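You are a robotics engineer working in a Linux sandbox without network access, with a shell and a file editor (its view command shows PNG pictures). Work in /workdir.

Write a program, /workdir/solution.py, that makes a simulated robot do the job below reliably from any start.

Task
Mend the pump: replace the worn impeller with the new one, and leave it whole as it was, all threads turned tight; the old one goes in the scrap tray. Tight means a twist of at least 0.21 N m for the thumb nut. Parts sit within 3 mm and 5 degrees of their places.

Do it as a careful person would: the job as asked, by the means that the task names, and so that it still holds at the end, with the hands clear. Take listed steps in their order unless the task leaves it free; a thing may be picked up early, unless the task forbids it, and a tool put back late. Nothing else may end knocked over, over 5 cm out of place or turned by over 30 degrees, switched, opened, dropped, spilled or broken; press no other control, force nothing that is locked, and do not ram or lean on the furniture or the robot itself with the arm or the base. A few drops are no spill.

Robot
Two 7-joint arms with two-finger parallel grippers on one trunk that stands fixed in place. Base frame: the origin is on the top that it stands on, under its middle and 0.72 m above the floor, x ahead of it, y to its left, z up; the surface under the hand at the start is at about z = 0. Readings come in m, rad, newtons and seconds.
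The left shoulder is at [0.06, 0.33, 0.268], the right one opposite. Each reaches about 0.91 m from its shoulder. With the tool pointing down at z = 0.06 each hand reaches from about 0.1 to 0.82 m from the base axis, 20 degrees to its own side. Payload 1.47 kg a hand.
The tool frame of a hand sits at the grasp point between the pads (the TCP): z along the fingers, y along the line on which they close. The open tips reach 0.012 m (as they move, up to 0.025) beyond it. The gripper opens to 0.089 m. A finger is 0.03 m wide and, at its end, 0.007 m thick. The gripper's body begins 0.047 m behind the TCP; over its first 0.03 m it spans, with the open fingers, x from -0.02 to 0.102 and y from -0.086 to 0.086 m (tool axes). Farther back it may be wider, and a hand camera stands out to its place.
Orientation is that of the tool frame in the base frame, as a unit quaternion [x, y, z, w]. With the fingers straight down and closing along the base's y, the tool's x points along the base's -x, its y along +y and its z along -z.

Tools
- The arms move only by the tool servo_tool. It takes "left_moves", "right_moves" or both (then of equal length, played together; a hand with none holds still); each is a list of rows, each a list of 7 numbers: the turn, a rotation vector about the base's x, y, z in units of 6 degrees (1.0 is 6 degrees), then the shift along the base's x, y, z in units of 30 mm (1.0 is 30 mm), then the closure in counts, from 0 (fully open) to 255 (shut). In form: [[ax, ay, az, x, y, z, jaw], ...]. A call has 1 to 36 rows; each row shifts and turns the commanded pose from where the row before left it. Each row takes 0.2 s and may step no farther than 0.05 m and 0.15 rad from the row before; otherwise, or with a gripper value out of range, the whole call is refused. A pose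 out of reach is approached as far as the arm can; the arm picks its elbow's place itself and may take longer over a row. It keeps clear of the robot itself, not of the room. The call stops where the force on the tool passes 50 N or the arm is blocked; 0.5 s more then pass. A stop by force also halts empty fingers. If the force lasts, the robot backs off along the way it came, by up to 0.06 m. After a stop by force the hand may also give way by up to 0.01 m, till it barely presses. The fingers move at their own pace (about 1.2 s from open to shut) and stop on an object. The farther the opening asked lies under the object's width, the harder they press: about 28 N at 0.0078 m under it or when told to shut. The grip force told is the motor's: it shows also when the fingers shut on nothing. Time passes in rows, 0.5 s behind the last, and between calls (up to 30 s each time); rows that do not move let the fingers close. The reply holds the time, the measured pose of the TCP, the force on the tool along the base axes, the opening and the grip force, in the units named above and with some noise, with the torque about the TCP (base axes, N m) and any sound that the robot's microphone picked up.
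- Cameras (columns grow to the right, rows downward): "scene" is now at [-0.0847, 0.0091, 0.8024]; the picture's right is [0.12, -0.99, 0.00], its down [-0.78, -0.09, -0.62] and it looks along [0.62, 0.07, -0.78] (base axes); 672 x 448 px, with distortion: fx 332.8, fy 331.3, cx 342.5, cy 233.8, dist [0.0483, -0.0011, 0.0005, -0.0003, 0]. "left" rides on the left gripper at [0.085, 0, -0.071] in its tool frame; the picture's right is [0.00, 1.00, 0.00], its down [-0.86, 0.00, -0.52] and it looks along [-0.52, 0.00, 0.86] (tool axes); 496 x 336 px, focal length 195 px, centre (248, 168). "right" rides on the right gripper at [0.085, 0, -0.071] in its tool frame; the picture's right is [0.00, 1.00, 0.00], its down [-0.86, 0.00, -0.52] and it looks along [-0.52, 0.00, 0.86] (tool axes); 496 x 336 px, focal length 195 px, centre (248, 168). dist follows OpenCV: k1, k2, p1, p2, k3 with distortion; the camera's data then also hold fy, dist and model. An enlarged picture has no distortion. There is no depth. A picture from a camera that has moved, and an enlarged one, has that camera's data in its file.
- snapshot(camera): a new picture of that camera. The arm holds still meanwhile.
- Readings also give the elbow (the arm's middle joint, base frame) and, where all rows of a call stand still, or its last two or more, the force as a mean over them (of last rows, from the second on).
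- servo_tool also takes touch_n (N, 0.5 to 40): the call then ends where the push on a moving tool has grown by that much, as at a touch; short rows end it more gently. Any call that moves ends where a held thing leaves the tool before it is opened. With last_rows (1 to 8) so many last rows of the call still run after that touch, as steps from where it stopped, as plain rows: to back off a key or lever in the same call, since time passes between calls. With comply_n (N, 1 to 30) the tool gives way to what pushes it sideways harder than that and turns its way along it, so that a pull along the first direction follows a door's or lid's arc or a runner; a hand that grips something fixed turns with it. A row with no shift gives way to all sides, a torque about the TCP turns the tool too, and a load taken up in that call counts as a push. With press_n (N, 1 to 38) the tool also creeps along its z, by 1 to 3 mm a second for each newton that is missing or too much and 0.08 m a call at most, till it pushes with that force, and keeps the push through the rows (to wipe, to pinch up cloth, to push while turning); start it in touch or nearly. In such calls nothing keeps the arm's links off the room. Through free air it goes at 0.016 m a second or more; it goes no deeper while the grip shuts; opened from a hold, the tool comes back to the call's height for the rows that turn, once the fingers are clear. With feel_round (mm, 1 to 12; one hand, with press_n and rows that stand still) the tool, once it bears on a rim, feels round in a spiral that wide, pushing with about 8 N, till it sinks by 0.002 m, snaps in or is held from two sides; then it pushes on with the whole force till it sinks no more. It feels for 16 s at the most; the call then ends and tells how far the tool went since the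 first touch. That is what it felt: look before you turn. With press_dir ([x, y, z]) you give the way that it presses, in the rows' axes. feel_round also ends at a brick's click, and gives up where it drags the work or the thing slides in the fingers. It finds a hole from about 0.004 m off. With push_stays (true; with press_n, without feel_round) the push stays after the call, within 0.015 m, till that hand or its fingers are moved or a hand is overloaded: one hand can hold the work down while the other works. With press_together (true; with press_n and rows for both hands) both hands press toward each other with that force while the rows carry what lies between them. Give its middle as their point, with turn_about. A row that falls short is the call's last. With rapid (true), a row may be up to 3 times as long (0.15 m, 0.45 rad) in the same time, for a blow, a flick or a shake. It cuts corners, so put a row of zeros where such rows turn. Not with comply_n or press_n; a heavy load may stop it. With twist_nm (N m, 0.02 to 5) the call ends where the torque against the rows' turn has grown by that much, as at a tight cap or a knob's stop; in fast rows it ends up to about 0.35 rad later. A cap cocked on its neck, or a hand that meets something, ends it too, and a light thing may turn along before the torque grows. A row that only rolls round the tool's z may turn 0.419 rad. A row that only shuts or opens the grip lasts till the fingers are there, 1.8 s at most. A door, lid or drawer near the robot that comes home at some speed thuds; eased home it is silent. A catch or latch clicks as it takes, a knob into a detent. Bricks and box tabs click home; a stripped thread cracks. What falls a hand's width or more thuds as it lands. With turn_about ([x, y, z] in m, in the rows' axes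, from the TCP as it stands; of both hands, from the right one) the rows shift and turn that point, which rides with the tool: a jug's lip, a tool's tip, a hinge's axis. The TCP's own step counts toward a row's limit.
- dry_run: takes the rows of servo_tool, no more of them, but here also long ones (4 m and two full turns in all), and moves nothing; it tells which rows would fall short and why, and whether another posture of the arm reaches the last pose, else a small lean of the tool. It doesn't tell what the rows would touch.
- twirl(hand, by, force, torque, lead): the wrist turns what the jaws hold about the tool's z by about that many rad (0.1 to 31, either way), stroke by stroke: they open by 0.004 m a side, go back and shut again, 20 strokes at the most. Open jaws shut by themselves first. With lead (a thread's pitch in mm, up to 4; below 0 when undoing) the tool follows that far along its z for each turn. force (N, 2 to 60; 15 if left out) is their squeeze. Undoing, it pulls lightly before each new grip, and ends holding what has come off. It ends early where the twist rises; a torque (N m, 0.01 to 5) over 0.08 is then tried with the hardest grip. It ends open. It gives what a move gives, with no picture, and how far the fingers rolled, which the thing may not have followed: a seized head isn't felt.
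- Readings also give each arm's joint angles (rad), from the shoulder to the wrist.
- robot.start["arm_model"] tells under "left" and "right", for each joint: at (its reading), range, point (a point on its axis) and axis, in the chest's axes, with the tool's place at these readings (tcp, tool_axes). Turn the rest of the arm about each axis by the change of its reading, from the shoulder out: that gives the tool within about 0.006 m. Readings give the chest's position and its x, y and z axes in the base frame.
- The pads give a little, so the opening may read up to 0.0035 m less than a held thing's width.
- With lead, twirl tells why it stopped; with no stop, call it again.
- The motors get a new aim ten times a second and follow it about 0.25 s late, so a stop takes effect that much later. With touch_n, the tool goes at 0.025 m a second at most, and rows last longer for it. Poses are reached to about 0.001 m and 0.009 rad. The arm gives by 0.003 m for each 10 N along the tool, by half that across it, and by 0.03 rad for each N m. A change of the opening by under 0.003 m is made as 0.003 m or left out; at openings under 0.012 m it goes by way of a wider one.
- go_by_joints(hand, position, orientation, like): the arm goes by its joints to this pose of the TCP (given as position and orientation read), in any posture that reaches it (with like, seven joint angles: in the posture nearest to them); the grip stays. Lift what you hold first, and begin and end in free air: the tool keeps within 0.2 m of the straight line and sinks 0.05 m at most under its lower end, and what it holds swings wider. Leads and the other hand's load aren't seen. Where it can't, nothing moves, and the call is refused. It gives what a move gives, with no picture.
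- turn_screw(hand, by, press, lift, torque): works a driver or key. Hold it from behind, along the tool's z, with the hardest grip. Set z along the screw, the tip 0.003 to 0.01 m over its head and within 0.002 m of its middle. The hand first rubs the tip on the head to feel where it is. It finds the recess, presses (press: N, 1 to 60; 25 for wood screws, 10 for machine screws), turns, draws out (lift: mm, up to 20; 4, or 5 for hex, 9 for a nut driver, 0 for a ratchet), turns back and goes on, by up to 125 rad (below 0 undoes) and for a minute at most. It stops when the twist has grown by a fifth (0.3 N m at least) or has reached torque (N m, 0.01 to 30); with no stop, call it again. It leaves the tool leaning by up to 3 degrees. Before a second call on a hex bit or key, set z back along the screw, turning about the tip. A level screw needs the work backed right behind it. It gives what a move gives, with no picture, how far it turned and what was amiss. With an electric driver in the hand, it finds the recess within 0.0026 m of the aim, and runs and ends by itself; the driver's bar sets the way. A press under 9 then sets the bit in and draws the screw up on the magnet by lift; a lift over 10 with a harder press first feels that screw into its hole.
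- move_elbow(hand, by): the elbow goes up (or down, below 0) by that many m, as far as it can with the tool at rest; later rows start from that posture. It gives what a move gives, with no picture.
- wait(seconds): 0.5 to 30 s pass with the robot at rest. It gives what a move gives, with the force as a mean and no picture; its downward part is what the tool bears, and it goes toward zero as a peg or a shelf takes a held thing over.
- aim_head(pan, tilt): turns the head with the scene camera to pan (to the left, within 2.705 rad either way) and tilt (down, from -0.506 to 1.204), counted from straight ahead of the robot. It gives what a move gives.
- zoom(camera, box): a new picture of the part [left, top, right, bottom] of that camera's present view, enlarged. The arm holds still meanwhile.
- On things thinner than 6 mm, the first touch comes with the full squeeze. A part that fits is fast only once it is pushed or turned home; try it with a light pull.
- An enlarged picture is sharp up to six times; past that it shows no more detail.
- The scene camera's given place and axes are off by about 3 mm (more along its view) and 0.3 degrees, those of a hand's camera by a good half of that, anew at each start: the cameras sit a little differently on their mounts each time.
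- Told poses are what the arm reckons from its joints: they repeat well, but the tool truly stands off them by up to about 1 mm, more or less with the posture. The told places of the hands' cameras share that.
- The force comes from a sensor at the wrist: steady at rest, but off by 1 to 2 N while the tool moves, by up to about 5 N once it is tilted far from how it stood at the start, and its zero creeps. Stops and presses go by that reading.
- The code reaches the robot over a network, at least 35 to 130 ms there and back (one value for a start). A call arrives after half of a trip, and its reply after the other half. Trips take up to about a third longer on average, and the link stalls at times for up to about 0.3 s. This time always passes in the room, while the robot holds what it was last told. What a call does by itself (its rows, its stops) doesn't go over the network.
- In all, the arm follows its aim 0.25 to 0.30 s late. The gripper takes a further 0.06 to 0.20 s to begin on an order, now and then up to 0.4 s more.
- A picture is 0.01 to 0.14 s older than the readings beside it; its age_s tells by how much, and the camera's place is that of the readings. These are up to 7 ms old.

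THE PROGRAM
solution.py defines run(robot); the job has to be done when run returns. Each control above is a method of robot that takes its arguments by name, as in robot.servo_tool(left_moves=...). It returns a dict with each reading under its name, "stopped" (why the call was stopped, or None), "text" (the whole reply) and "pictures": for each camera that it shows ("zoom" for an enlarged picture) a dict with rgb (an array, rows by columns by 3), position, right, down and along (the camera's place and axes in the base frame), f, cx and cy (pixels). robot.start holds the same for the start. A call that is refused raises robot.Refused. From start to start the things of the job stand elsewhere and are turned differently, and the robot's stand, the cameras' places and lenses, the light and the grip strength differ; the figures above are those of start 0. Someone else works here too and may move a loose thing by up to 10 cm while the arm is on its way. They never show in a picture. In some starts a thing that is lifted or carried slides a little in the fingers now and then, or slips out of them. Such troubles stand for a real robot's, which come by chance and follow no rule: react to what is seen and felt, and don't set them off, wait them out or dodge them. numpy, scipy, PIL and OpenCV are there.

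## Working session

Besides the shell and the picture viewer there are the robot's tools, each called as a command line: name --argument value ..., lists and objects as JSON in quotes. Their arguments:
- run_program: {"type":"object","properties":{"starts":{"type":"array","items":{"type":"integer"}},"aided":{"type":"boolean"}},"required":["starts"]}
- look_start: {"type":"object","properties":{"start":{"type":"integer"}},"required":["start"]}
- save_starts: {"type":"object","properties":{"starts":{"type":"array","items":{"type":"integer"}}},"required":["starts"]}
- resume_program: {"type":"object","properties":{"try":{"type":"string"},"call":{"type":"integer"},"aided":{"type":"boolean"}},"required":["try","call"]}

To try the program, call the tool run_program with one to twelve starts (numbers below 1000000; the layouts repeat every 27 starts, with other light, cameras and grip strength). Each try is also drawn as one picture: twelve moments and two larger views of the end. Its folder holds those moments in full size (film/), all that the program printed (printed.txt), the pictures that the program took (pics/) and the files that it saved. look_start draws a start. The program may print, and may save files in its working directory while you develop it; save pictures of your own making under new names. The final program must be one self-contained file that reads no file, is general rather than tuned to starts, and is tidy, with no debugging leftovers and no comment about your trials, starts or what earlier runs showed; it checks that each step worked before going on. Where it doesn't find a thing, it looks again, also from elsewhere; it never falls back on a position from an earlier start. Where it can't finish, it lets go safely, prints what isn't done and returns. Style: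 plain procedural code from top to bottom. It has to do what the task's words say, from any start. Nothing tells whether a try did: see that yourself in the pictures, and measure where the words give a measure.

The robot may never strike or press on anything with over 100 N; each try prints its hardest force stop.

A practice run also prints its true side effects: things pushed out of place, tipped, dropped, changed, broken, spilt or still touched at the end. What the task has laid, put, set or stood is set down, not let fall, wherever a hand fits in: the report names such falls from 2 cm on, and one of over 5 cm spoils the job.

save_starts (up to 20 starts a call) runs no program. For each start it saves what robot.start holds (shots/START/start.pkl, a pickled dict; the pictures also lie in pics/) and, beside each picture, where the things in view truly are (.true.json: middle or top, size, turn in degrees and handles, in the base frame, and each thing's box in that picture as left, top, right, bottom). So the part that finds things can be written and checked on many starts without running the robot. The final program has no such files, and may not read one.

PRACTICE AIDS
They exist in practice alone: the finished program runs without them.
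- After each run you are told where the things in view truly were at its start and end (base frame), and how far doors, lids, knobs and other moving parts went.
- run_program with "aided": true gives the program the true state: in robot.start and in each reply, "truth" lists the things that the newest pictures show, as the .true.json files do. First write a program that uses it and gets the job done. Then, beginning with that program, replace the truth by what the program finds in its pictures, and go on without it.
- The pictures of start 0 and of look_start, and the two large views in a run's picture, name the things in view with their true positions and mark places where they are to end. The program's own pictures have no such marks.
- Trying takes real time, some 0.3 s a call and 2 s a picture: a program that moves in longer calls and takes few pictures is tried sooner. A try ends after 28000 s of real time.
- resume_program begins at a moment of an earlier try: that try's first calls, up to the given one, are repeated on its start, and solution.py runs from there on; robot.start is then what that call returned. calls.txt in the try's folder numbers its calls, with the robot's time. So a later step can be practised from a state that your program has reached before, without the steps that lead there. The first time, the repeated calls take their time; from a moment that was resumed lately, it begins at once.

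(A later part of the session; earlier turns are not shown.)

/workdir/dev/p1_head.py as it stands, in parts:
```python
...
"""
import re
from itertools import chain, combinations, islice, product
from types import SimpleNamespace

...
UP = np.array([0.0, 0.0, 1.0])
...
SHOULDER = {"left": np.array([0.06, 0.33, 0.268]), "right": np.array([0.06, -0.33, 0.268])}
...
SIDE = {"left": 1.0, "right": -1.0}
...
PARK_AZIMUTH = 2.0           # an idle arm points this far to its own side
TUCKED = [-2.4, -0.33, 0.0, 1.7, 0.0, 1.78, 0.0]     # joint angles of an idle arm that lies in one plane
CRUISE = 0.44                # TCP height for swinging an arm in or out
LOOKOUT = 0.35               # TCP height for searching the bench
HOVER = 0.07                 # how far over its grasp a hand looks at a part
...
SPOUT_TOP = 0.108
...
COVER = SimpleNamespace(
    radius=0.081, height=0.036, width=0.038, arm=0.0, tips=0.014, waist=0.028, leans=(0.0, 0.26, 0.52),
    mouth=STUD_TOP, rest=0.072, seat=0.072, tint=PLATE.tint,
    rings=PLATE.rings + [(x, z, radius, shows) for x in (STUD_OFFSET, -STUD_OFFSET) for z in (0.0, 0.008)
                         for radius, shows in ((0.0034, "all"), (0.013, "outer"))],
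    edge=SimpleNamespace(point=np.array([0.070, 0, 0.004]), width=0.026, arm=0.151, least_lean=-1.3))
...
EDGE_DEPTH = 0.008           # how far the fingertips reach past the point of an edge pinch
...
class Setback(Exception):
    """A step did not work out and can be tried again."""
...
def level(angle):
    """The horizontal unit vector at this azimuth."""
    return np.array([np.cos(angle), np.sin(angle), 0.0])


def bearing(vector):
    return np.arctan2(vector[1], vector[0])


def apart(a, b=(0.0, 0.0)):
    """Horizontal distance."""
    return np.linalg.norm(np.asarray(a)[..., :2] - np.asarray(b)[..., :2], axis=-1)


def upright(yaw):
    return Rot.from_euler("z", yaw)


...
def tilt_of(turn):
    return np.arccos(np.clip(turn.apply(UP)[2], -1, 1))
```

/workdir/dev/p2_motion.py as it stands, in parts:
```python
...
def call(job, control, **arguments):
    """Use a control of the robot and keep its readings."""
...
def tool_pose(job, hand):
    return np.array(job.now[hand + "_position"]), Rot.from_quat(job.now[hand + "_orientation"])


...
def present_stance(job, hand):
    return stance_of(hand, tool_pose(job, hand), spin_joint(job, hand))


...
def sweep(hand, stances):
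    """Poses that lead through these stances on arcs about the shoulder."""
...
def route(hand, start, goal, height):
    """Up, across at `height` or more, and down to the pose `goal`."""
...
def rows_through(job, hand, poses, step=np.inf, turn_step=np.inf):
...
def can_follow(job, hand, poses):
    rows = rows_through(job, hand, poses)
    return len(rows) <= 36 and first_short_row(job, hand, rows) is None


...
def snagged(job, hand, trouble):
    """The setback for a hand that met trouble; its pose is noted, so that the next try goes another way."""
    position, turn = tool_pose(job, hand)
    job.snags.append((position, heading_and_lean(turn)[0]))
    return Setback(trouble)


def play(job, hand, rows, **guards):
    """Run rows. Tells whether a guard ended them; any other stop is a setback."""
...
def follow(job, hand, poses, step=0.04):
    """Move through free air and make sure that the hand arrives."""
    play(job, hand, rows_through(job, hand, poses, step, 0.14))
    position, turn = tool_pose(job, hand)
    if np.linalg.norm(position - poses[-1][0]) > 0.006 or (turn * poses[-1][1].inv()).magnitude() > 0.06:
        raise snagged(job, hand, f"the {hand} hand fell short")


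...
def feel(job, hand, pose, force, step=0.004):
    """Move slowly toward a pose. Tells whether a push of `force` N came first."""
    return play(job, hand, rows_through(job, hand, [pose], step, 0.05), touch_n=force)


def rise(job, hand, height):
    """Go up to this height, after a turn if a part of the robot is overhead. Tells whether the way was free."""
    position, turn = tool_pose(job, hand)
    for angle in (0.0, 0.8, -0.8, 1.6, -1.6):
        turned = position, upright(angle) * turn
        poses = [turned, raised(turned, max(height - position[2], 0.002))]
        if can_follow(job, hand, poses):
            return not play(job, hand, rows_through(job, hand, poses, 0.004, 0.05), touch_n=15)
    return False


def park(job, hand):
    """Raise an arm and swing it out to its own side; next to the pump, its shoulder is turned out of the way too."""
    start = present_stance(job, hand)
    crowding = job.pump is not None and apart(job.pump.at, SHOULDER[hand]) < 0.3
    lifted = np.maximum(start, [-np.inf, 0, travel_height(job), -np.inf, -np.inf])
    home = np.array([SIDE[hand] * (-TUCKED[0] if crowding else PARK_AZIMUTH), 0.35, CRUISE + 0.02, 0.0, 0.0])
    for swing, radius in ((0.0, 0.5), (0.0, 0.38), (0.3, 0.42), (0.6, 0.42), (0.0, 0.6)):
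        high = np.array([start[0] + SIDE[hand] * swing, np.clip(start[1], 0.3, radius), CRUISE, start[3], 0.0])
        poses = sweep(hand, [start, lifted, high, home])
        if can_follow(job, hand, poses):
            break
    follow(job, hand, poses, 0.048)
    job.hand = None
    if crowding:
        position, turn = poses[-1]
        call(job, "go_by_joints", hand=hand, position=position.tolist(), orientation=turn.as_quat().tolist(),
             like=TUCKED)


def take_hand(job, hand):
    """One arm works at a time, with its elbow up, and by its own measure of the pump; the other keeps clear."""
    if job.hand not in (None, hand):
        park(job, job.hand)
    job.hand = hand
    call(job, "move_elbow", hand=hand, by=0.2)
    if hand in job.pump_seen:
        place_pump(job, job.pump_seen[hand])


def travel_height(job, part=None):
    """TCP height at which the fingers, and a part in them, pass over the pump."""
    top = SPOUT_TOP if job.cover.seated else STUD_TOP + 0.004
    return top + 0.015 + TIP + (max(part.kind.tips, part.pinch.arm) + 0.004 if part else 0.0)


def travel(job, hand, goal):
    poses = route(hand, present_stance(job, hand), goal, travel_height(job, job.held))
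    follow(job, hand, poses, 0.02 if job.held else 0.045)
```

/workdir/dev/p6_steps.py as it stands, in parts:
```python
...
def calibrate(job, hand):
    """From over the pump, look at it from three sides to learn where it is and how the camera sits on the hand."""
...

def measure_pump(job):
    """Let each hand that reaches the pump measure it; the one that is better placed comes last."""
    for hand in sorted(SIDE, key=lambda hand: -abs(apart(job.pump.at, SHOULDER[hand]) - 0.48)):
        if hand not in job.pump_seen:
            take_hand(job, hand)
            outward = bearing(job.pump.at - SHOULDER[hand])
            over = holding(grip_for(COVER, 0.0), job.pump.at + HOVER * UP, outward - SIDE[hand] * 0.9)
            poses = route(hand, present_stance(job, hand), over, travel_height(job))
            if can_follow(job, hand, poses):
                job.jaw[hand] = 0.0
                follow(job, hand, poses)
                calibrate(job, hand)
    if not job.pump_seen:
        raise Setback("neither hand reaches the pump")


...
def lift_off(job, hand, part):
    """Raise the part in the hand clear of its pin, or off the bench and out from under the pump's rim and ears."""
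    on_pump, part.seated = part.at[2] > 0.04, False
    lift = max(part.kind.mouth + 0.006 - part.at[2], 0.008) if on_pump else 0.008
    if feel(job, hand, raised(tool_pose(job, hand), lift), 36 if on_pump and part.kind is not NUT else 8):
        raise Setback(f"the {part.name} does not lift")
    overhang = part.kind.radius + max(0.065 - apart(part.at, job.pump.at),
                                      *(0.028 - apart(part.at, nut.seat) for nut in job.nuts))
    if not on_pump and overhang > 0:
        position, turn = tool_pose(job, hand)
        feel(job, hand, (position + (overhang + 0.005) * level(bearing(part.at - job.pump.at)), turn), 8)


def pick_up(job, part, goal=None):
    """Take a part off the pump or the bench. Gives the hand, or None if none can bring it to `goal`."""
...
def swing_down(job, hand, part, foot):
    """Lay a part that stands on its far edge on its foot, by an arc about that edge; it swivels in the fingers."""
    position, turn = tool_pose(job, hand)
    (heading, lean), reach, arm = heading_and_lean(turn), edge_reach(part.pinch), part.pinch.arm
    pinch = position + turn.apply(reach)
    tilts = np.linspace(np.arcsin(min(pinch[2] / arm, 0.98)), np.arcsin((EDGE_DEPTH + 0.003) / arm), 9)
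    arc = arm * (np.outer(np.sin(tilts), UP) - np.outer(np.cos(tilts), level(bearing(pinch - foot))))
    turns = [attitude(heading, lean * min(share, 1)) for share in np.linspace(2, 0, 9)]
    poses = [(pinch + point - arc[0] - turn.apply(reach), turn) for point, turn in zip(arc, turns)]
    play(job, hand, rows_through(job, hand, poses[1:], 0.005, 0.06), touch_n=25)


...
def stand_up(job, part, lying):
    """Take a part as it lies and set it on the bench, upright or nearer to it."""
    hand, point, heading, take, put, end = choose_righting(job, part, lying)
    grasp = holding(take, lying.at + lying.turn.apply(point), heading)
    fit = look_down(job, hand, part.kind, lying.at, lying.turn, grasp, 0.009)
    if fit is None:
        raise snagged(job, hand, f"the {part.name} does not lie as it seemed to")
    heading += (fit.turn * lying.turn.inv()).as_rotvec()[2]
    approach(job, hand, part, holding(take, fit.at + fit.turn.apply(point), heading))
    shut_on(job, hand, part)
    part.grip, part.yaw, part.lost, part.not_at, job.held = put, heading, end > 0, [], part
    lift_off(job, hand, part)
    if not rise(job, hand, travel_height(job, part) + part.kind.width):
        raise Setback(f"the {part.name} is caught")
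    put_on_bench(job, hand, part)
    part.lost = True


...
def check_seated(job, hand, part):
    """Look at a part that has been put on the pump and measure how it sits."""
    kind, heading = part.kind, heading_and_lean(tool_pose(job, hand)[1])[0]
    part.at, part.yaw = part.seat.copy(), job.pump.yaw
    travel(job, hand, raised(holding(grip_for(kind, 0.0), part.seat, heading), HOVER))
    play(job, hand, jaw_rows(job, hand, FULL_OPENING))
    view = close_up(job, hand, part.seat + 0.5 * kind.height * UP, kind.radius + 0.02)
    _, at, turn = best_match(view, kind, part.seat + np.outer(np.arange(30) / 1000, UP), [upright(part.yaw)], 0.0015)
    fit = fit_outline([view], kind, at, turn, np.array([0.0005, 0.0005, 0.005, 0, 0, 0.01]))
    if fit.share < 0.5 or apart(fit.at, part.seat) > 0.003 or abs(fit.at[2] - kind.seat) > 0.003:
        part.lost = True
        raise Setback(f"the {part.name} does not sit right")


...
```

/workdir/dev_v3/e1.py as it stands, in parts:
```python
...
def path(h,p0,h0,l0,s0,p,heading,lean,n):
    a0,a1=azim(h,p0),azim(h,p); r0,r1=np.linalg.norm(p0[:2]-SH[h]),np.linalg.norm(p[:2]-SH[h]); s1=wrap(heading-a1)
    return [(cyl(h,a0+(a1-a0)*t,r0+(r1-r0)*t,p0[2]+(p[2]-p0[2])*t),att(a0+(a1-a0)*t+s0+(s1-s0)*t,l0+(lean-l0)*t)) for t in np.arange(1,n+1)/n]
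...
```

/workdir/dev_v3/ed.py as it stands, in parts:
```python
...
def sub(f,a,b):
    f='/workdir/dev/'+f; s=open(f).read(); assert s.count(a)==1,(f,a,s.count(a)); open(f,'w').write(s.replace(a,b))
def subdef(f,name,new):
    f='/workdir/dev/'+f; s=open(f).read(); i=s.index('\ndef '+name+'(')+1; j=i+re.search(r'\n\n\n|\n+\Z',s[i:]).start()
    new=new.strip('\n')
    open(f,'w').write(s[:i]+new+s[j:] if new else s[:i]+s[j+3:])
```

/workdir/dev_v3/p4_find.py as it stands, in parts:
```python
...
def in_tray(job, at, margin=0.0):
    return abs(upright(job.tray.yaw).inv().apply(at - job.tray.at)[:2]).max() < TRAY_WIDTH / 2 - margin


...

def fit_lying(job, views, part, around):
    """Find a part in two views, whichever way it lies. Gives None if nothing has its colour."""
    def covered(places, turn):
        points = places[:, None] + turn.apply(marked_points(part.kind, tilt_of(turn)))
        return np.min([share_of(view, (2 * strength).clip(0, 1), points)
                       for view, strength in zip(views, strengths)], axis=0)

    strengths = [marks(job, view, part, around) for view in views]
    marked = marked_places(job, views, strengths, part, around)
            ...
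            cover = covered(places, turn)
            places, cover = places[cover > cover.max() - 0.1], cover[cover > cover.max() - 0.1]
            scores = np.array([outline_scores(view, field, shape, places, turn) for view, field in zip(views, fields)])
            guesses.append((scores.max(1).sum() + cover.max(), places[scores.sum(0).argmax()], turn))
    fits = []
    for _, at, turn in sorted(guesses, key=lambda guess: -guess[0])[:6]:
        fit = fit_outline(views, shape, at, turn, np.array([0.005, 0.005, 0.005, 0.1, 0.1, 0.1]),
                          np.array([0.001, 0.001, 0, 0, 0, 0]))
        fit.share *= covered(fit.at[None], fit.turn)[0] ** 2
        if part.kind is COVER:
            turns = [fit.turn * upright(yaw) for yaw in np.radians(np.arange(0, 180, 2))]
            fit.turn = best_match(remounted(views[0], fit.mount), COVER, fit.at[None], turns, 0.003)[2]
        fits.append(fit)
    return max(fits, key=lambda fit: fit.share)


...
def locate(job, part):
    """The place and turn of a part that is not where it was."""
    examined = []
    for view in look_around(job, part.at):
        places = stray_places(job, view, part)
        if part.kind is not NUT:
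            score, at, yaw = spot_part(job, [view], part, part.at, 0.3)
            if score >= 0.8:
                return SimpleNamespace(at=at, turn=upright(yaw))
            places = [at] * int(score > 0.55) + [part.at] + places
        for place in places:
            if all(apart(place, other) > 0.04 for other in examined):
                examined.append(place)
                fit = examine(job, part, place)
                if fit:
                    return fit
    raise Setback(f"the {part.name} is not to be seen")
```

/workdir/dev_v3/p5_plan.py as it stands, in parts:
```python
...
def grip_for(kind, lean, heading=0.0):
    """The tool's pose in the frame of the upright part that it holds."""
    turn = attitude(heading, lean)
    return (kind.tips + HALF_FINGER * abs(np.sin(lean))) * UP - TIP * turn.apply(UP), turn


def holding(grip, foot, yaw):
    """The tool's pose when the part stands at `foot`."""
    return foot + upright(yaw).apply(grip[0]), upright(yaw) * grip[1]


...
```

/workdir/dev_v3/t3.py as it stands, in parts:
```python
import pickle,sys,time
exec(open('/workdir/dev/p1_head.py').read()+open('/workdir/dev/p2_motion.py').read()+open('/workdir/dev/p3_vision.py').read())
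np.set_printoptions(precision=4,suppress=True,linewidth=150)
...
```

```bash
cd /workdir; python3 - <<'E'
import sys; sys.path.insert(0,'/workdir/dev')
from ed import *
sub('p1_head.py','''TUCKED = [-2.4, -0.33, 0.0, 1.7, 0.0, 1.78, 0.0]     # joint angles of an idle arm that lies in one plane
''','''TUCK_AZIMUTH = 2.4           # or this far, if the pump is close to its shoulder
UPRIGHT_REACH = 0.45         # with the hand this far from the shoulder, the upper arm can stand upright
''')
sub('p1_head.py','import re\n','import re\nfrom contextlib import suppress\n')
subdef('p2_motion.py','rise','''def rise(job, hand, height):
    """Go up to this height, out from under a shoulder if need be. Tells whether the way was free."""
    position, turn = tool_pose(job, hand)
    away = level(bearing(position - min(SHOULDER.values(), key=lambda shoulder: apart(shoulder, position))))
    for angle, aside in product((0.0, 0.8, -0.8, 1.6, -1.6), (0.0, 0.03, 0.06)):
        turned = upright(angle) * turn
        poses = [(position, turned), (position + aside * away + max(height - position[2], 0.002) * UP, turned)]
        if can_follow(job, hand, poses):
            return not play(job, hand, rows_through(job, hand, poses, 0.004, 0.05), touch_n=15)
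    return False


def arm_twist(job, hand):
    """How far the upper arm is turned about its length; at 0 the whole arm lies in one upright plane."""
    return abs(job.now[hand + "_joint angles"][2])


def raise_elbow(job, hand):
    """The elbow lags behind in a sweep; left alone, it would drift down and out toward the furniture."""
    if arm_twist(job, hand) > 0.3:
        call(job, "move_elbow", hand=hand, by=0.2)


def align(job, hand):
    """Bring the whole arm into one upright plane, if it finds a way; the hand stays where it is."""
    (position, turn), azimuth = tool_pose(job, hand), present_stance(job, hand)[0]
    with suppress(Setback):
        call(job, "go_by_joints", hand=hand, position=position.tolist(), orientation=turn.as_quat().tolist(),
             like=[-SIDE[hand] * azimuth, -0.2, 0.0, 1.5, 0.0, 1.8, job.now[hand + "_joint angles"][6]])


def go_high(job, hand, radius):
    """Raise the empty hand to the cruising height, about this far from its shoulder."""
    start = present_stance(job, hand)
    lifted = np.maximum(start, [-np.inf, 0, travel_height(job), -np.inf, -np.inf])
    for swing, reach in ((0.0, radius), (0.0, 0.38), (0.3, 0.42), (0.6, 0.42), (0.0, 0.6), (-0.3, 0.42)):
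        poses = sweep(hand, [start, lifted, np.array([start[0] + SIDE[hand] * swing, reach, CRUISE, start[3], 0.0])])
        if can_follow(job, hand, poses):
            return follow(job, hand, poses, 0.048)
    raise Setback(f"the {hand} hand finds no way up")


def unwind(job, hand):
    """Raise the elbow. An upper arm that has wound half way round is stood upright and turned back."""
    raise_elbow(job, hand)
    if arm_twist(job, hand) > np.pi / 2:
        go_high(job, hand, UPRIGHT_REACH)
        raise_elbow(job, hand)
        align(job, hand)
''')
subdef('p2_motion.py','park','''def park(job, hand):
    """Raise an arm and swing it out to its own side; next to the pump, its shoulder is turned out of the way too."""
    go_high(job, hand, np.clip(present_stance(job, hand)[1], 0.3, 0.5))
    unwind(job, hand)
    crowding = job.pump is not None and apart(job.pump.at, SHOULDER[hand]) < 0.3
    home = np.array([SIDE[hand] * (TUCK_AZIMUTH if crowding else PARK_AZIMUTH), 0.35, CRUISE + 0.02, 0.0, 0.0])
    follow(job, hand, sweep(hand, [present_stance(job, hand), home]), 0.048)
    if crowding:
        align(job, hand)
    job.hand = None
''')
sub('p2_motion.py','''    call(job, "move_elbow", hand=hand, by=0.2)
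    if hand in job.pump_seen''','''    unwind(job, hand)
    if hand in job.pump_seen''')
sub('p2_motion.py','''    follow(job, hand, poses, 0.02 if job.held else 0.045)
''','''    follow(job, hand, poses, 0.02 if job.held else 0.045)
    raise_elbow(job, hand)
''')
subdef('p6_steps.py','measure_pump','''def measure_pump(job):
    """Let each hand that reaches the pump measure it; the one that is better placed comes last."""
    for hand in sorted(set(SIDE) - set(job.pump_seen), key=lambda hand: -abs(apart(job.pump.at, SHOULDER[hand]) - 0.48)):
        take_hand(job, hand)
        for spin in (-0.9, 0.0, -1.8, 0.9, 1.8):
            heading = bearing(job.pump.at - SHOULDER[hand]) + SIDE[hand] * spin
            over = holding(grip_for(COVER, 0.0), job.pump.at + HOVER * UP, heading)
            if can_follow(job, hand, route(hand, present_stance(job, hand), over, travel_height(job))):
                job.jaw[hand] = 0.0
                travel(job, hand, over)
                calibrate(job, hand)
                break
    if not job.pump_seen:
        raise Setback("neither hand reaches the pump")
''')
sub('p6_steps.py','''        feel(job, hand, (position + (overhang + 0.005) * level(bearing(part.at - job.pump.at)), turn), 8)
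''','''        feel(job, hand, (position + (overhang + 0.005) * level(bearing(part.at - job.pump.at)), turn), 8)
    if not rise(job, hand, travel_height(job, part) + part.lost * part.kind.width):
        raise snagged(job, hand, f"the {part.name} is caught")
''')
sub('p6_steps.py','''    part.grip, part.yaw, part.lost, part.not_at, job.held = put, heading, end > 0, [], part
    lift_off(job, hand, part)
    if not rise(job, hand, travel_height(job, part) + part.kind.width):
        raise Setback(f"the {part.name} is caught")
    put_on_bench''','''    part.grip, part.yaw, part.not_at, job.held = put, heading, [], part
    lift_off(job, hand, part)
    part.lost = end > 0
    put_on_bench''')
sub('p6_steps.py','''np.arcsin((EDGE_DEPTH + 0.003) / arm), 9)''','''max(np.arcsin((EDGE_DEPTH + 0.003) / arm), 0.2), 9)''')
sub('p6_steps.py','0.005, 0.06), touch_n=25)','0.005, 0.06), touch_n=20)')
sub('p6_steps.py','''    if fit.share < 0.5 or apart(fit.at, part.seat) > 0.003 or abs(fit.at[2] - kind.seat) > 0.003:''','''    if fit.share < 0.5 or abs(fit.at - part.seat).max() > (0.003 if hand in job.mount else 0.005):''')
sub('p4_find.py','''        fit.share *= covered(fit.at[None], fit.turn)[0] ** 2
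''','''        fit.share *= covered(fit.at[None], fit.turn)[0] ** 2 * could_rest(job, shape, fit)
''')
sub('p4_find.py','''def fit_lying(''','''def could_rest(job, kind, fit):
    """Whether a part could lie so: neither in the bench, nor in the air clear of the pump and the tray."""
    rings = [fit.at + fit.turn.apply([x, 0, z]) - radius * np.sin(tilt_of(fit.turn)) * UP for x, z, radius, _ in kind.rings]
    propped = apart(fit.at, job.pump.at) < 0.14 or in_tray(job, fit.at, -0.05)
    return -0.01 < min(ring[2] for ring in rings) < (SPOUT_TOP + 0.01 if propped else 0.03)


def fit_lying(''')
sub('p4_find.py','''            places = [at] * int(score > 0.55) + [part.at] + places''','''            places = [part.at] * bool(part.not_at) + [at] * int(score > 0.55) + [part.at] + places''')
E
cat dev/t9.py | head -40; grep -n "def lift_off" -A16 dev/p6_steps.py
```

```text
import sys
exec(open('/workdir/dev/t8.py').read().split("if name==")[0])
files=[f for p in sys.argv[3:] for f in sorted(glob.glob(p))]
for f in files[int(sys.argv[1])::int(sys.argv[2])]:
    try: job,vs,part,around,now=case(f)
    except Exception as e: continue
    job.pump=getattr(job,'pump')
    fit=fit_lying(job,vs,part,around)
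    at=fit.at+fit.turn.apply(UP)*part.kind.height/2 if fit else around
    tr=[x for x in now.get('truth',[]) if x['name']==part.name]
    x=min(tr,key=lambda x:np.linalg.norm(np.array(x['centre'])-at)) if tr else None
    print(f[-28:-8],part.name.replace(' ','_'),'share %.2f'%fit.share if fit else 'none 0', 'err %.1f dtilt %.0f tilt %d near %d'%(1000*np.linalg.norm(at-x['centre']),np.degrees(tilt_of(fit.turn))-x['tilt'],x['tilt'],1000*apart(x['centre'],around)) if x and fit else 'true@%s'%(x and round(1000*apart(x['centre'],around))),flush=True)
83:def lift_off(job, hand, part):
84-    """Raise the part in the hand clear of its pin, or off the bench and out from under the pump's rim and ears."""
85-    on_pump, part.seated = part.at[2] > 0.04, False
86-    lift = max(part.kind.mouth + 0.006 - part.at[2], 0.008) if on_pump else 0.008
87-    if feel(job, hand, raised(tool_pose(job, hand), lift), 36 if on_pump and part.kind is not NUT else 8):
88-        raise Setback(f"the {part.name} does not lift")
89-    overhang = part.kind.radius + max(0.065 - apart(part.at, job.pump.at),
90-                                      *(0.028 - apart(part.at, nut.seat) for nut in job.nuts))
91-    if not on_pump and overhang > 0:
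92-        position, turn = tool_pose(job, hand)
93-        feel(job, hand, (position + (overhang + 0.005) * level(bearing(part.at - job.pump.at)), turn), 8)
94-    if not rise(job, hand, travel_height(job, part) + part.lost * part.kind.width):
95-        raise snagged(job, hand, f"the {part.name} is caught")
96-
97-
98-def pick_up(job, part, goal=None):
99-    """Take a part off the pump or the bench. Gives the hand, or None if none can bring it to `goal`."""
```

```bash
cd /workdir; ls dev; wc -l dev/p*.py; cat dev/build.sh; cat dev/p1_head.py dev/p2_motion.py
```

```text
build.sh
e1.py
e2.py
e3.py
e4.py
e5.py
e5run.py
e6.py
e7.py
ed.py
elb.py
geo.py
lib0.py
list.py
m0.png
m1.png
m2.png
mkres.py
mock.py
mont.py
mount0.pkl
p1_head.py
p2_motion.py
p3_vision.py
p4_find.py
p4b.txt
p5_plan.py
p6_steps.py
rel.py
res.py
t1.py
t2.py
t3.py
t4.py
t5.py
t6.py
t7.py
t8.py
t9.py
tail.py
v.png
vis.py
  129 dev/p1_head.py
  249 dev/p2_motion.py
  251 dev/p3_vision.py
  316 dev/p4_find.py
  216 dev/p5_plan.py
  447 dev/p6_steps.py
 1608 total
#!/bin/sh
cd /workdir; cat dev/p[1-6]_*.py > solution.py
[ "$1" = final ] || cat dev/tail.py $2 >> solution.py
python3 -c "import solution"; rm -rf __pycache__; wc -l solution.py
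"""Mend the pump: swap the worn impeller for the new one and close the pump again.

The two thumb nuts and the cover are taken off and stood on the bench, the worn
impeller is laid in the scrap tray, the new one is set on the shaft, and cover
and nuts go back to where they were measured before they came off.

Lengths are in m, angles in rad. A part's place is the middle of its foot.
"""
import re
from contextlib import suppress
from itertools import chain, combinations, islice, product
from types import SimpleNamespace

import cv2
import numpy as np
from scipy import ndimage
from scipy.optimize import least_squares
from scipy.spatial.transform import Rotation as Rot

UP = np.array([0.0, 0.0, 1.0])

# The robot.
SHOULDER = {"left": np.array([0.06, 0.33, 0.268]), "right": np.array([0.06, -0.33, 0.268])}
POLE = np.array([-0.01, 0.0, 0.0])      # the foot of the head's mast
SIDE = {"left": 1.0, "right": -1.0}
FULL_OPENING = 0.089
TIP = 0.025                  # fingertips beyond the TCP at a narrow opening
HALF_FINGER = 0.015          # half of a finger's width
SPIN_LIMIT = 2.85            # the last joint is kept within this
SPIN_MIDDLE = -0.3           # the left camera's turn from outward in the middle of that range
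PARK_AZIMUTH = 2.0           # an idle arm points this far to its own side
TUCK_AZIMUTH = 2.4           # or this far, if the pump is close to its shoulder
UPRIGHT_REACH = 0.45         # with the hand this far from the shoulder, the upper arm can stand upright
CRUISE = 0.44                # TCP height for swinging an arm in or out
LOOKOUT = 0.35               # TCP height for searching the bench
HOVER = 0.07                 # how far over its grasp a hand looks at a part
HEADINGS = np.arange(24) * np.pi / 12
HAND_CAMERA = SimpleNamespace(at=np.array([0.085, 0.0, -0.071]), f=194.6, size=(496, 336),
                              axes=np.array([[0, 1, 0], [-0.8545, 0, -0.5195], [-0.5195, 0, 0.8545]]))
# Balls (x, y, z, radius in the tool frame) for fingers, their way in, knuckles, camera, palm and wrist.
HAND_SHAPE = np.array([[0, 0.027, 0.011, 0.014], [0, -0.027, 0.011, 0.014], [0, 0.015, 0.011, 0.008],
                       [0, -0.015, 0.011, 0.008], [0, 0.05, -0.035, 0.025], [0, -0.05, -0.035, 0.025],
                       [0.08, 0.025, -0.075, 0.028], [0.08, -0.025, -0.075, 0.028],
                       [0, 0, -0.09, 0.043], [0, 0, -0.17, 0.05], [0, 0, -0.247, 0.055]])

# The pump.
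STUD_OFFSET = 0.068          # from the shaft to each stud
STUD_TOP = 0.095
SPOUT_TOP = 0.108
COLLAR = 0.005               # the height of the collar under a nut's knurl
PITCH = 0.001
TIGHT_TWISTS = (0.32, 0.32, 0.3, 0.28, 0.26, 0.25)    # N m asked for in turn; 0.21 is the least that will do
PROBES = np.array([(0, 0), (-2, 0), (2, 0), (1, 1.8), (-1, -1.8), (-1, 1.8), (1, -1.8), (-4, 0), (4, 0)]) / 1000
TRAY_WIDTH, TRAY_RIM, TRAY_FLOOR = 0.15, 0.035, 0.004

# The loose parts. width: between the pads; tips, waist: height over the foot of the fingertips
# and of the point that they pinch; leans: tool leans to take the part with;
# mouth, rest, seat: height of the foot as it meets its pin, when pushed on, and when home;
# tint: weights of L, a and b in finding edges;
# rings: its circular edges as (x of the middle, z, radius, what of it shows);
# edge: the pinch for turning it over, with its point and its distance from the far edge (arm).
NUT = SimpleNamespace(
    radius=0.014, height=0.018, width=0.028, arm=0.0, tips=0.002, waist=0.0115, leans=(0.0, 0.26, 0.52),
    mouth=STUD_TOP, rest=0.086, seat=0.080, tint=(0.25, 1.0, 0.3),
    rings=[(0, COLLAR, 0.0137, "near"), (0, 0.018, 0.0137, "far"), (0, 0.018, 0.0036, "all"),
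           (0, 0.0, 0.009, "collar"), (0, 0.0, 0.0036, "all")])
IMPELLER = SimpleNamespace(
    radius=0.036, height=0.040, width=0.022, arm=0.0, tips=0.0235, waist=0.035, leans=(0.0, 0.26, 0.52, 0.75, -0.3),
    mouth=0.080, rest=0.052, seat=0.052, tint=(1.0, 1.0, 1.0),
    rings=[(0, 0.0015, 0.036, "near"), (0, 0.0025, 0.036, "far"), (0, 0.04, 0.0093, "all"), (0, 0, 0.0045, "all")],
    edge=SimpleNamespace(point=np.array([0, 0, 0.002]), width=0.072, arm=0.036, least_lean=-0.6))
# The cover: without its ears, whole, and with the nuts on it.
PLATE = SimpleNamespace(
    tint=(1.0, 0.5, 0.5), rings=[(0, 0.008, 0.053, "flanks"), (0, 0.036, 0.019, "all"), (0, 0.036, 0.0141, "all"),
                                 (0, 0.0, 0.053, "flanks"), (0, 0.0, 0.0141, "all")])
COVER = SimpleNamespace(
    radius=0.081, height=0.036, width=0.038, arm=0.0, tips=0.014, waist=0.028, leans=(0.0, 0.26, 0.52),
    mouth=STUD_TOP, rest=0.072, seat=0.072, tint=PLATE.tint,
    rings=PLATE.rings + [(x, z, radius, shows) for x in (STUD_OFFSET, -STUD_OFFSET) for z in (0.0, 0.008)
                         for radius, shows in ((0.0034, "all"), (0.013, "outer"))],
    edge=SimpleNamespace(point=np.array([0.070, 0, 0.004]), width=0.026, arm=0.151, least_lean=-1.3))
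PUMP = SimpleNamespace(
    tint=PLATE.tint,
    rings=PLATE.rings + [(x, 0.026, radius, shows) for x in (STUD_OFFSET, -STUD_OFFSET)
                         for radius, shows in ((0.0137, "far"), (0.0036, "all"))])
LEANS = (-0.5, -0.26, 0.0, 0.26, 0.52, 0.75, 1.07)    # tool leans for taking a part that has fallen
ON_EDGE = 1.22               # the tilt at which an overturned part is set on its edge
EDGE_DEPTH = 0.008           # how far the fingertips reach past the point of an edge pinch

# The map of the bench.
CELL = 0.005
GRID = np.stack(np.meshgrid(np.arange(-0.2, 1.05, CELL), np.arange(-0.85, 0.85, CELL), [0.0],
                            indexing="ij"), -1)[:, :, 0]


class Setback(Exception):
    """A step did not work out and can be tried again."""


def wrap(angle):
    return (angle + np.pi) % (2 * np.pi) - np.pi


def level(angle):
    """The horizontal unit vector at this azimuth."""
    return np.array([np.cos(angle), np.sin(angle), 0.0])


def bearing(vector):
    return np.arctan2(vector[1], vector[0])


def apart(a, b=(0.0, 0.0)):
    """Horizontal distance."""
    return np.linalg.norm(np.asarray(a)[..., :2] - np.asarray(b)[..., :2], axis=-1)


def upright(yaw):
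    return Rot.from_euler("z", yaw)


def yaw_of(turn):
    return bearing(turn.apply([1, 0, 0]))


def tilt_of(turn):
    return np.arccos(np.clip(turn.apply(UP)[2], -1, 1))


# ---------------------------------------------------------------- moving the arms

def call(job, control, **arguments):
    """Use a control of the robot and keep its readings."""
    try:
        reply = getattr(job.robot, control)(**arguments)
    except job.robot.Refused as refusal:
        raise Setback(f"{control} was refused: {refusal}")
    job.now.update(reply)
    return reply


def tool_pose(job, hand):
    return np.array(job.now[hand + "_position"]), Rot.from_quat(job.now[hand + "_orientation"])


def attitude(heading, lean=0.0):
    """Fingers down, the camera on the side `heading`, the fingers leaning toward that side."""
    return Rot.from_euler("ZYX", [heading, -lean, np.pi])


def heading_and_lean(turn):
    across, along = turn.apply([[0, 1, 0], [0, 0, 1]])
    heading = bearing(across) + np.pi / 2
    return heading, np.arctan2(along @ level(heading), -along[2])


def tip_reach(opening):
    """How far the fingertips reach beyond the TCP."""
    return TIP - 0.013 * max((opening - 0.03) / (FULL_OPENING - 0.03), 0.0) ** 2


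def raised(pose, by):
    return pose[0] + by * UP, pose[1]


def spin_joint(job, hand):
    """The last joint's angle, counted anticlockwise as seen from above."""
    return SIDE[hand] * job.now[hand + "_joint angles"][6]


def stance_of(hand, pose, spin_near=0.0):
    """A pose about the shoulder: azimuth, radius, height, the camera's spin from outward, lean."""
    offset = pose[0] - SHOULDER[hand]
    heading, lean = heading_and_lean(pose[1])
    spin = spin_near + wrap(heading - bearing(offset) - spin_near)
    return np.array([bearing(offset), np.hypot(*offset[:2]), pose[0][2], spin, lean])


def present_stance(job, hand):
    return stance_of(hand, tool_pose(job, hand), spin_joint(job, hand))


def pose_of(hand, stance):
    azimuth, radius, height, spin, lean = stance
    position = SHOULDER[hand] + radius * level(azimuth)
    position[2] = height
    return position, attitude(azimuth + spin, lean)


def sweep(hand, stances):
    """Poses that lead through these stances on arcs about the shoulder."""
    poses = []
    for a, b in zip(stances, stances[1:]):
        change = b - a
        count = int(np.ceil(max(abs(change[0]) / 0.4, abs(change[0] + change[3]) / 0.8, 1e-6)))
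        poses += [pose_of(hand, a + change * k / count) for k in range(1, count + 1)]
    return poses


def route(hand, start, goal, height):
    """Up, across at `height` or more, and down to the pose `goal`."""
    end = stance_of(hand, goal, SIDE[hand] * SPIN_MIDDLE)
    over_start, over_end = start.copy(), end.copy()
    over_start[2], over_end[2] = max(start[2], height), max(end[2], height)
    stances = [start, over_start, over_end, end]
    if start[2] > CRUISE - 0.03:
        stances.insert(2, np.array([end[0], min(max(end[1], 0.3), 0.42), CRUISE - 0.04, end[3], end[4]]))
    return sweep(hand, stances)


def rows_through(job, hand, poses, step=np.inf, turn_step=np.inf):
    rows, (position, turn) = [], tool_pose(job, hand)
    for next_position, next_turn in poses:
        shift, twist = next_position - position, (next_turn * turn.inv()).as_rotvec()
        count = int(np.ceil(max(np.linalg.norm(shift) / step, np.linalg.norm(twist) / turn_step, 1e-6)))
        rows += [[*(twist / count / np.radians(6)), *(shift / count / 0.03), job.jaw[hand]]] * count
        position, turn = next_position, next_turn
    return rows


def roll_rows(job, hand, angle):
    """Rows that turn the upright tool on the spot, anticlockwise as seen from above."""
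    count = int(np.ceil(abs(angle) / 0.41 + 1e-6))
    axis = -tool_pose(job, hand)[1].apply(UP)
    return [[*(axis * angle / count / np.radians(6)), 0, 0, 0, job.jaw[hand]]] * count


def jaw_rows(job, hand, opening):
    job.jaw[hand] = 255 * min(max(1 - opening / FULL_OPENING, 0.0), 1.0)
    return [[0, 0, 0, 0, 0, 0, job.jaw[hand]]]


def first_short_row(job, hand, rows):
    """The index of the first row that the arm could not follow, or None."""
    reply = call(job, "dry_run", **{hand + "_moves": np.array(rows, float).tolist()})
    short = re.search(r"would fall short: rows? (\d+)", reply["text"])
    return int(short.group(1)) - 1 if short else None


def can_follow(job, hand, poses):
    rows = rows_through(job, hand, poses)
    return len(rows) <= 36 and first_short_row(job, hand, rows) is None


def holds(job, hand, part):
    width = job.now[hand + "_gripper_width"]
    return -0.004 < width - part.pinch.width < 0.0015 and job.now[hand + "_grip_force"] > 5


def snagged(job, hand, trouble):
    """The setback for a hand that met trouble; its pose is noted, so that the next try goes another way."""
    position, turn = tool_pose(job, hand)
    job.snags.append((position, heading_and_lean(turn)[0]))
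    return Setback(trouble)


def play(job, hand, rows, **guards):
    """Run rows. Tells whether a guard ended them; any other stop is a setback."""
    for first in range(0, len(rows), 36):
        batch = np.array(rows[first:first + 36], float).tolist()
        reply = call(job, "servo_tool", **{hand + "_moves": batch}, **guards)
        if job.held and not holds(job, hand, job.held):
            part, job.held = job.held, None
            part.at, part.lost, part.seated = tool_pose(job, hand)[0] * [1, 1, 0], True, False
            raise Setback(f"the {part.name} slipped out of the fingers")
        if guards and "asked" in (reply["stopped"] or ""):
            return True
        if reply["stopped"] or "out of reach" in reply["text"]:
            raise snagged(job, hand, reply["stopped"] or f"the {hand} hand fell short")
    return False


def follow(job, hand, poses, step=0.04):
    """Move through free air and make sure that the hand arrives."""
    play(job, hand, rows_through(job, hand, poses, step, 0.14))
    position, turn = tool_pose(job, hand)
    if np.linalg.norm(position - poses[-1][0]) > 0.006 or (turn * poses[-1][1].inv()).magnitude() > 0.06:
        raise snagged(job, hand, f"the {hand} hand fell short")


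def settle(job, hand, pose):
    """Come to a pose nearby as closely as the arm can."""
    for _ in range(3):
        follow(job, hand, [pose], 0.015)
        if apart(tool_pose(job, hand)[0], pose[0]) < 0.0005:
            break


def feel(job, hand, pose, force, step=0.004):
    """Move slowly toward a pose. Tells whether a push of `force` N came first."""
    return play(job, hand, rows_through(job, hand, [pose], step, 0.05), touch_n=force)


def rise(job, hand, height):
    """Go up to this height, out from under a shoulder if need be. Tells whether the way was free."""
    position, turn = tool_pose(job, hand)
    away = level(bearing(position - min(SHOULDER.values(), key=lambda shoulder: apart(shoulder, position))))
    for angle, aside in product((0.0, 0.8, -0.8, 1.6, -1.6), (0.0, 0.03, 0.06)):
        turned = upright(angle) * turn
        poses = [(position, turned), (position + aside * away + max(height - position[2], 0.002) * UP, turned)]
        if can_follow(job, hand, poses):
            return not play(job, hand, rows_through(job, hand, poses, 0.004, 0.05), touch_n=15)
    return False


def arm_twist(job, hand):
    """How far the upper arm is turned about its length; at 0 the whole arm lies in one upright plane."""
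    return abs(job.now[hand + "_joint angles"][2])


def raise_elbow(job, hand):
    """The elbow lags behind in a sweep; left alone, it would drift down and out toward the furniture."""
    if arm_twist(job, hand) > 0.3:
        call(job, "move_elbow", hand=hand, by=0.2)


def align(job, hand):
    """Bring the whole arm into one upright plane, if it finds a way; the hand stays where it is."""
    (position, turn), azimuth = tool_pose(job, hand), present_stance(job, hand)[0]
    with suppress(Setback):
        call(job, "go_by_joints", hand=hand, position=position.tolist(), orientation=turn.as_quat().tolist(),
             like=[-SIDE[hand] * azimuth, -0.2, 0.0, 1.5, 0.0, 1.8, job.now[hand + "_joint angles"][6]])


def go_high(job, hand, radius):
    """Raise the empty hand to the cruising height, about this far from its shoulder."""
    start = present_stance(job, hand)
    lifted = np.maximum(start, [-np.inf, 0, travel_height(job), -np.inf, -np.inf])
    for swing, reach in ((0.0, radius), (0.0, 0.38), (0.3, 0.42), (0.6, 0.42), (0.0, 0.6), (-0.3, 0.42)):
        poses = sweep(hand, [start, lifted, np.array([start[0] + SIDE[hand] * swing, reach, CRUISE, start[3], 0.0])])
        if can_follow(job, hand, poses):
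            return follow(job, hand, poses, 0.048)
    raise Setback(f"the {hand} hand finds no way up")


def unwind(job, hand):
    """Raise the elbow. An upper arm that has wound half way round is stood upright and turned back."""
    raise_elbow(job, hand)
    if arm_twist(job, hand) > np.pi / 2:
        go_high(job, hand, UPRIGHT_REACH)
        raise_elbow(job, hand)
        align(job, hand)


def park(job, hand):
    """Raise an arm and swing it out to its own side; next to the pump, its shoulder is turned out of the way too."""
    go_high(job, hand, np.clip(present_stance(job, hand)[1], 0.3, 0.5))
    unwind(job, hand)
    crowding = job.pump is not None and apart(job.pump.at, SHOULDER[hand]) < 0.3
    home = np.array([SIDE[hand] * (TUCK_AZIMUTH if crowding else PARK_AZIMUTH), 0.35, CRUISE + 0.02, 0.0, 0.0])
    follow(job, hand, sweep(hand, [present_stance(job, hand), home]), 0.048)
    if crowding:
        align(job, hand)
    job.hand = None


def take_hand(job, hand):
    """One arm works at a time, with its elbow up, and by its own measure of the pump; the other keeps clear."""
    if job.hand not in (None, hand):
        park(job, job.hand)
    job.hand = hand
    unwind(job, hand)
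    if hand in job.pump_seen:
        place_pump(job, job.pump_seen[hand])


def travel_height(job, part=None):
    """TCP height at which the fingers, and a part in them, pass over the pump."""
    top = SPOUT_TOP if job.cover.seated else STUD_TOP + 0.004
    return top + 0.015 + TIP + (max(part.kind.tips, part.pinch.arm) + 0.004 if part else 0.0)


def travel(job, hand, goal):
    poses = route(hand, present_stance(job, hand), goal, travel_height(job, job.held))
    follow(job, hand, poses, 0.02 if job.held else 0.045)
    raise_elbow(job, hand)
```

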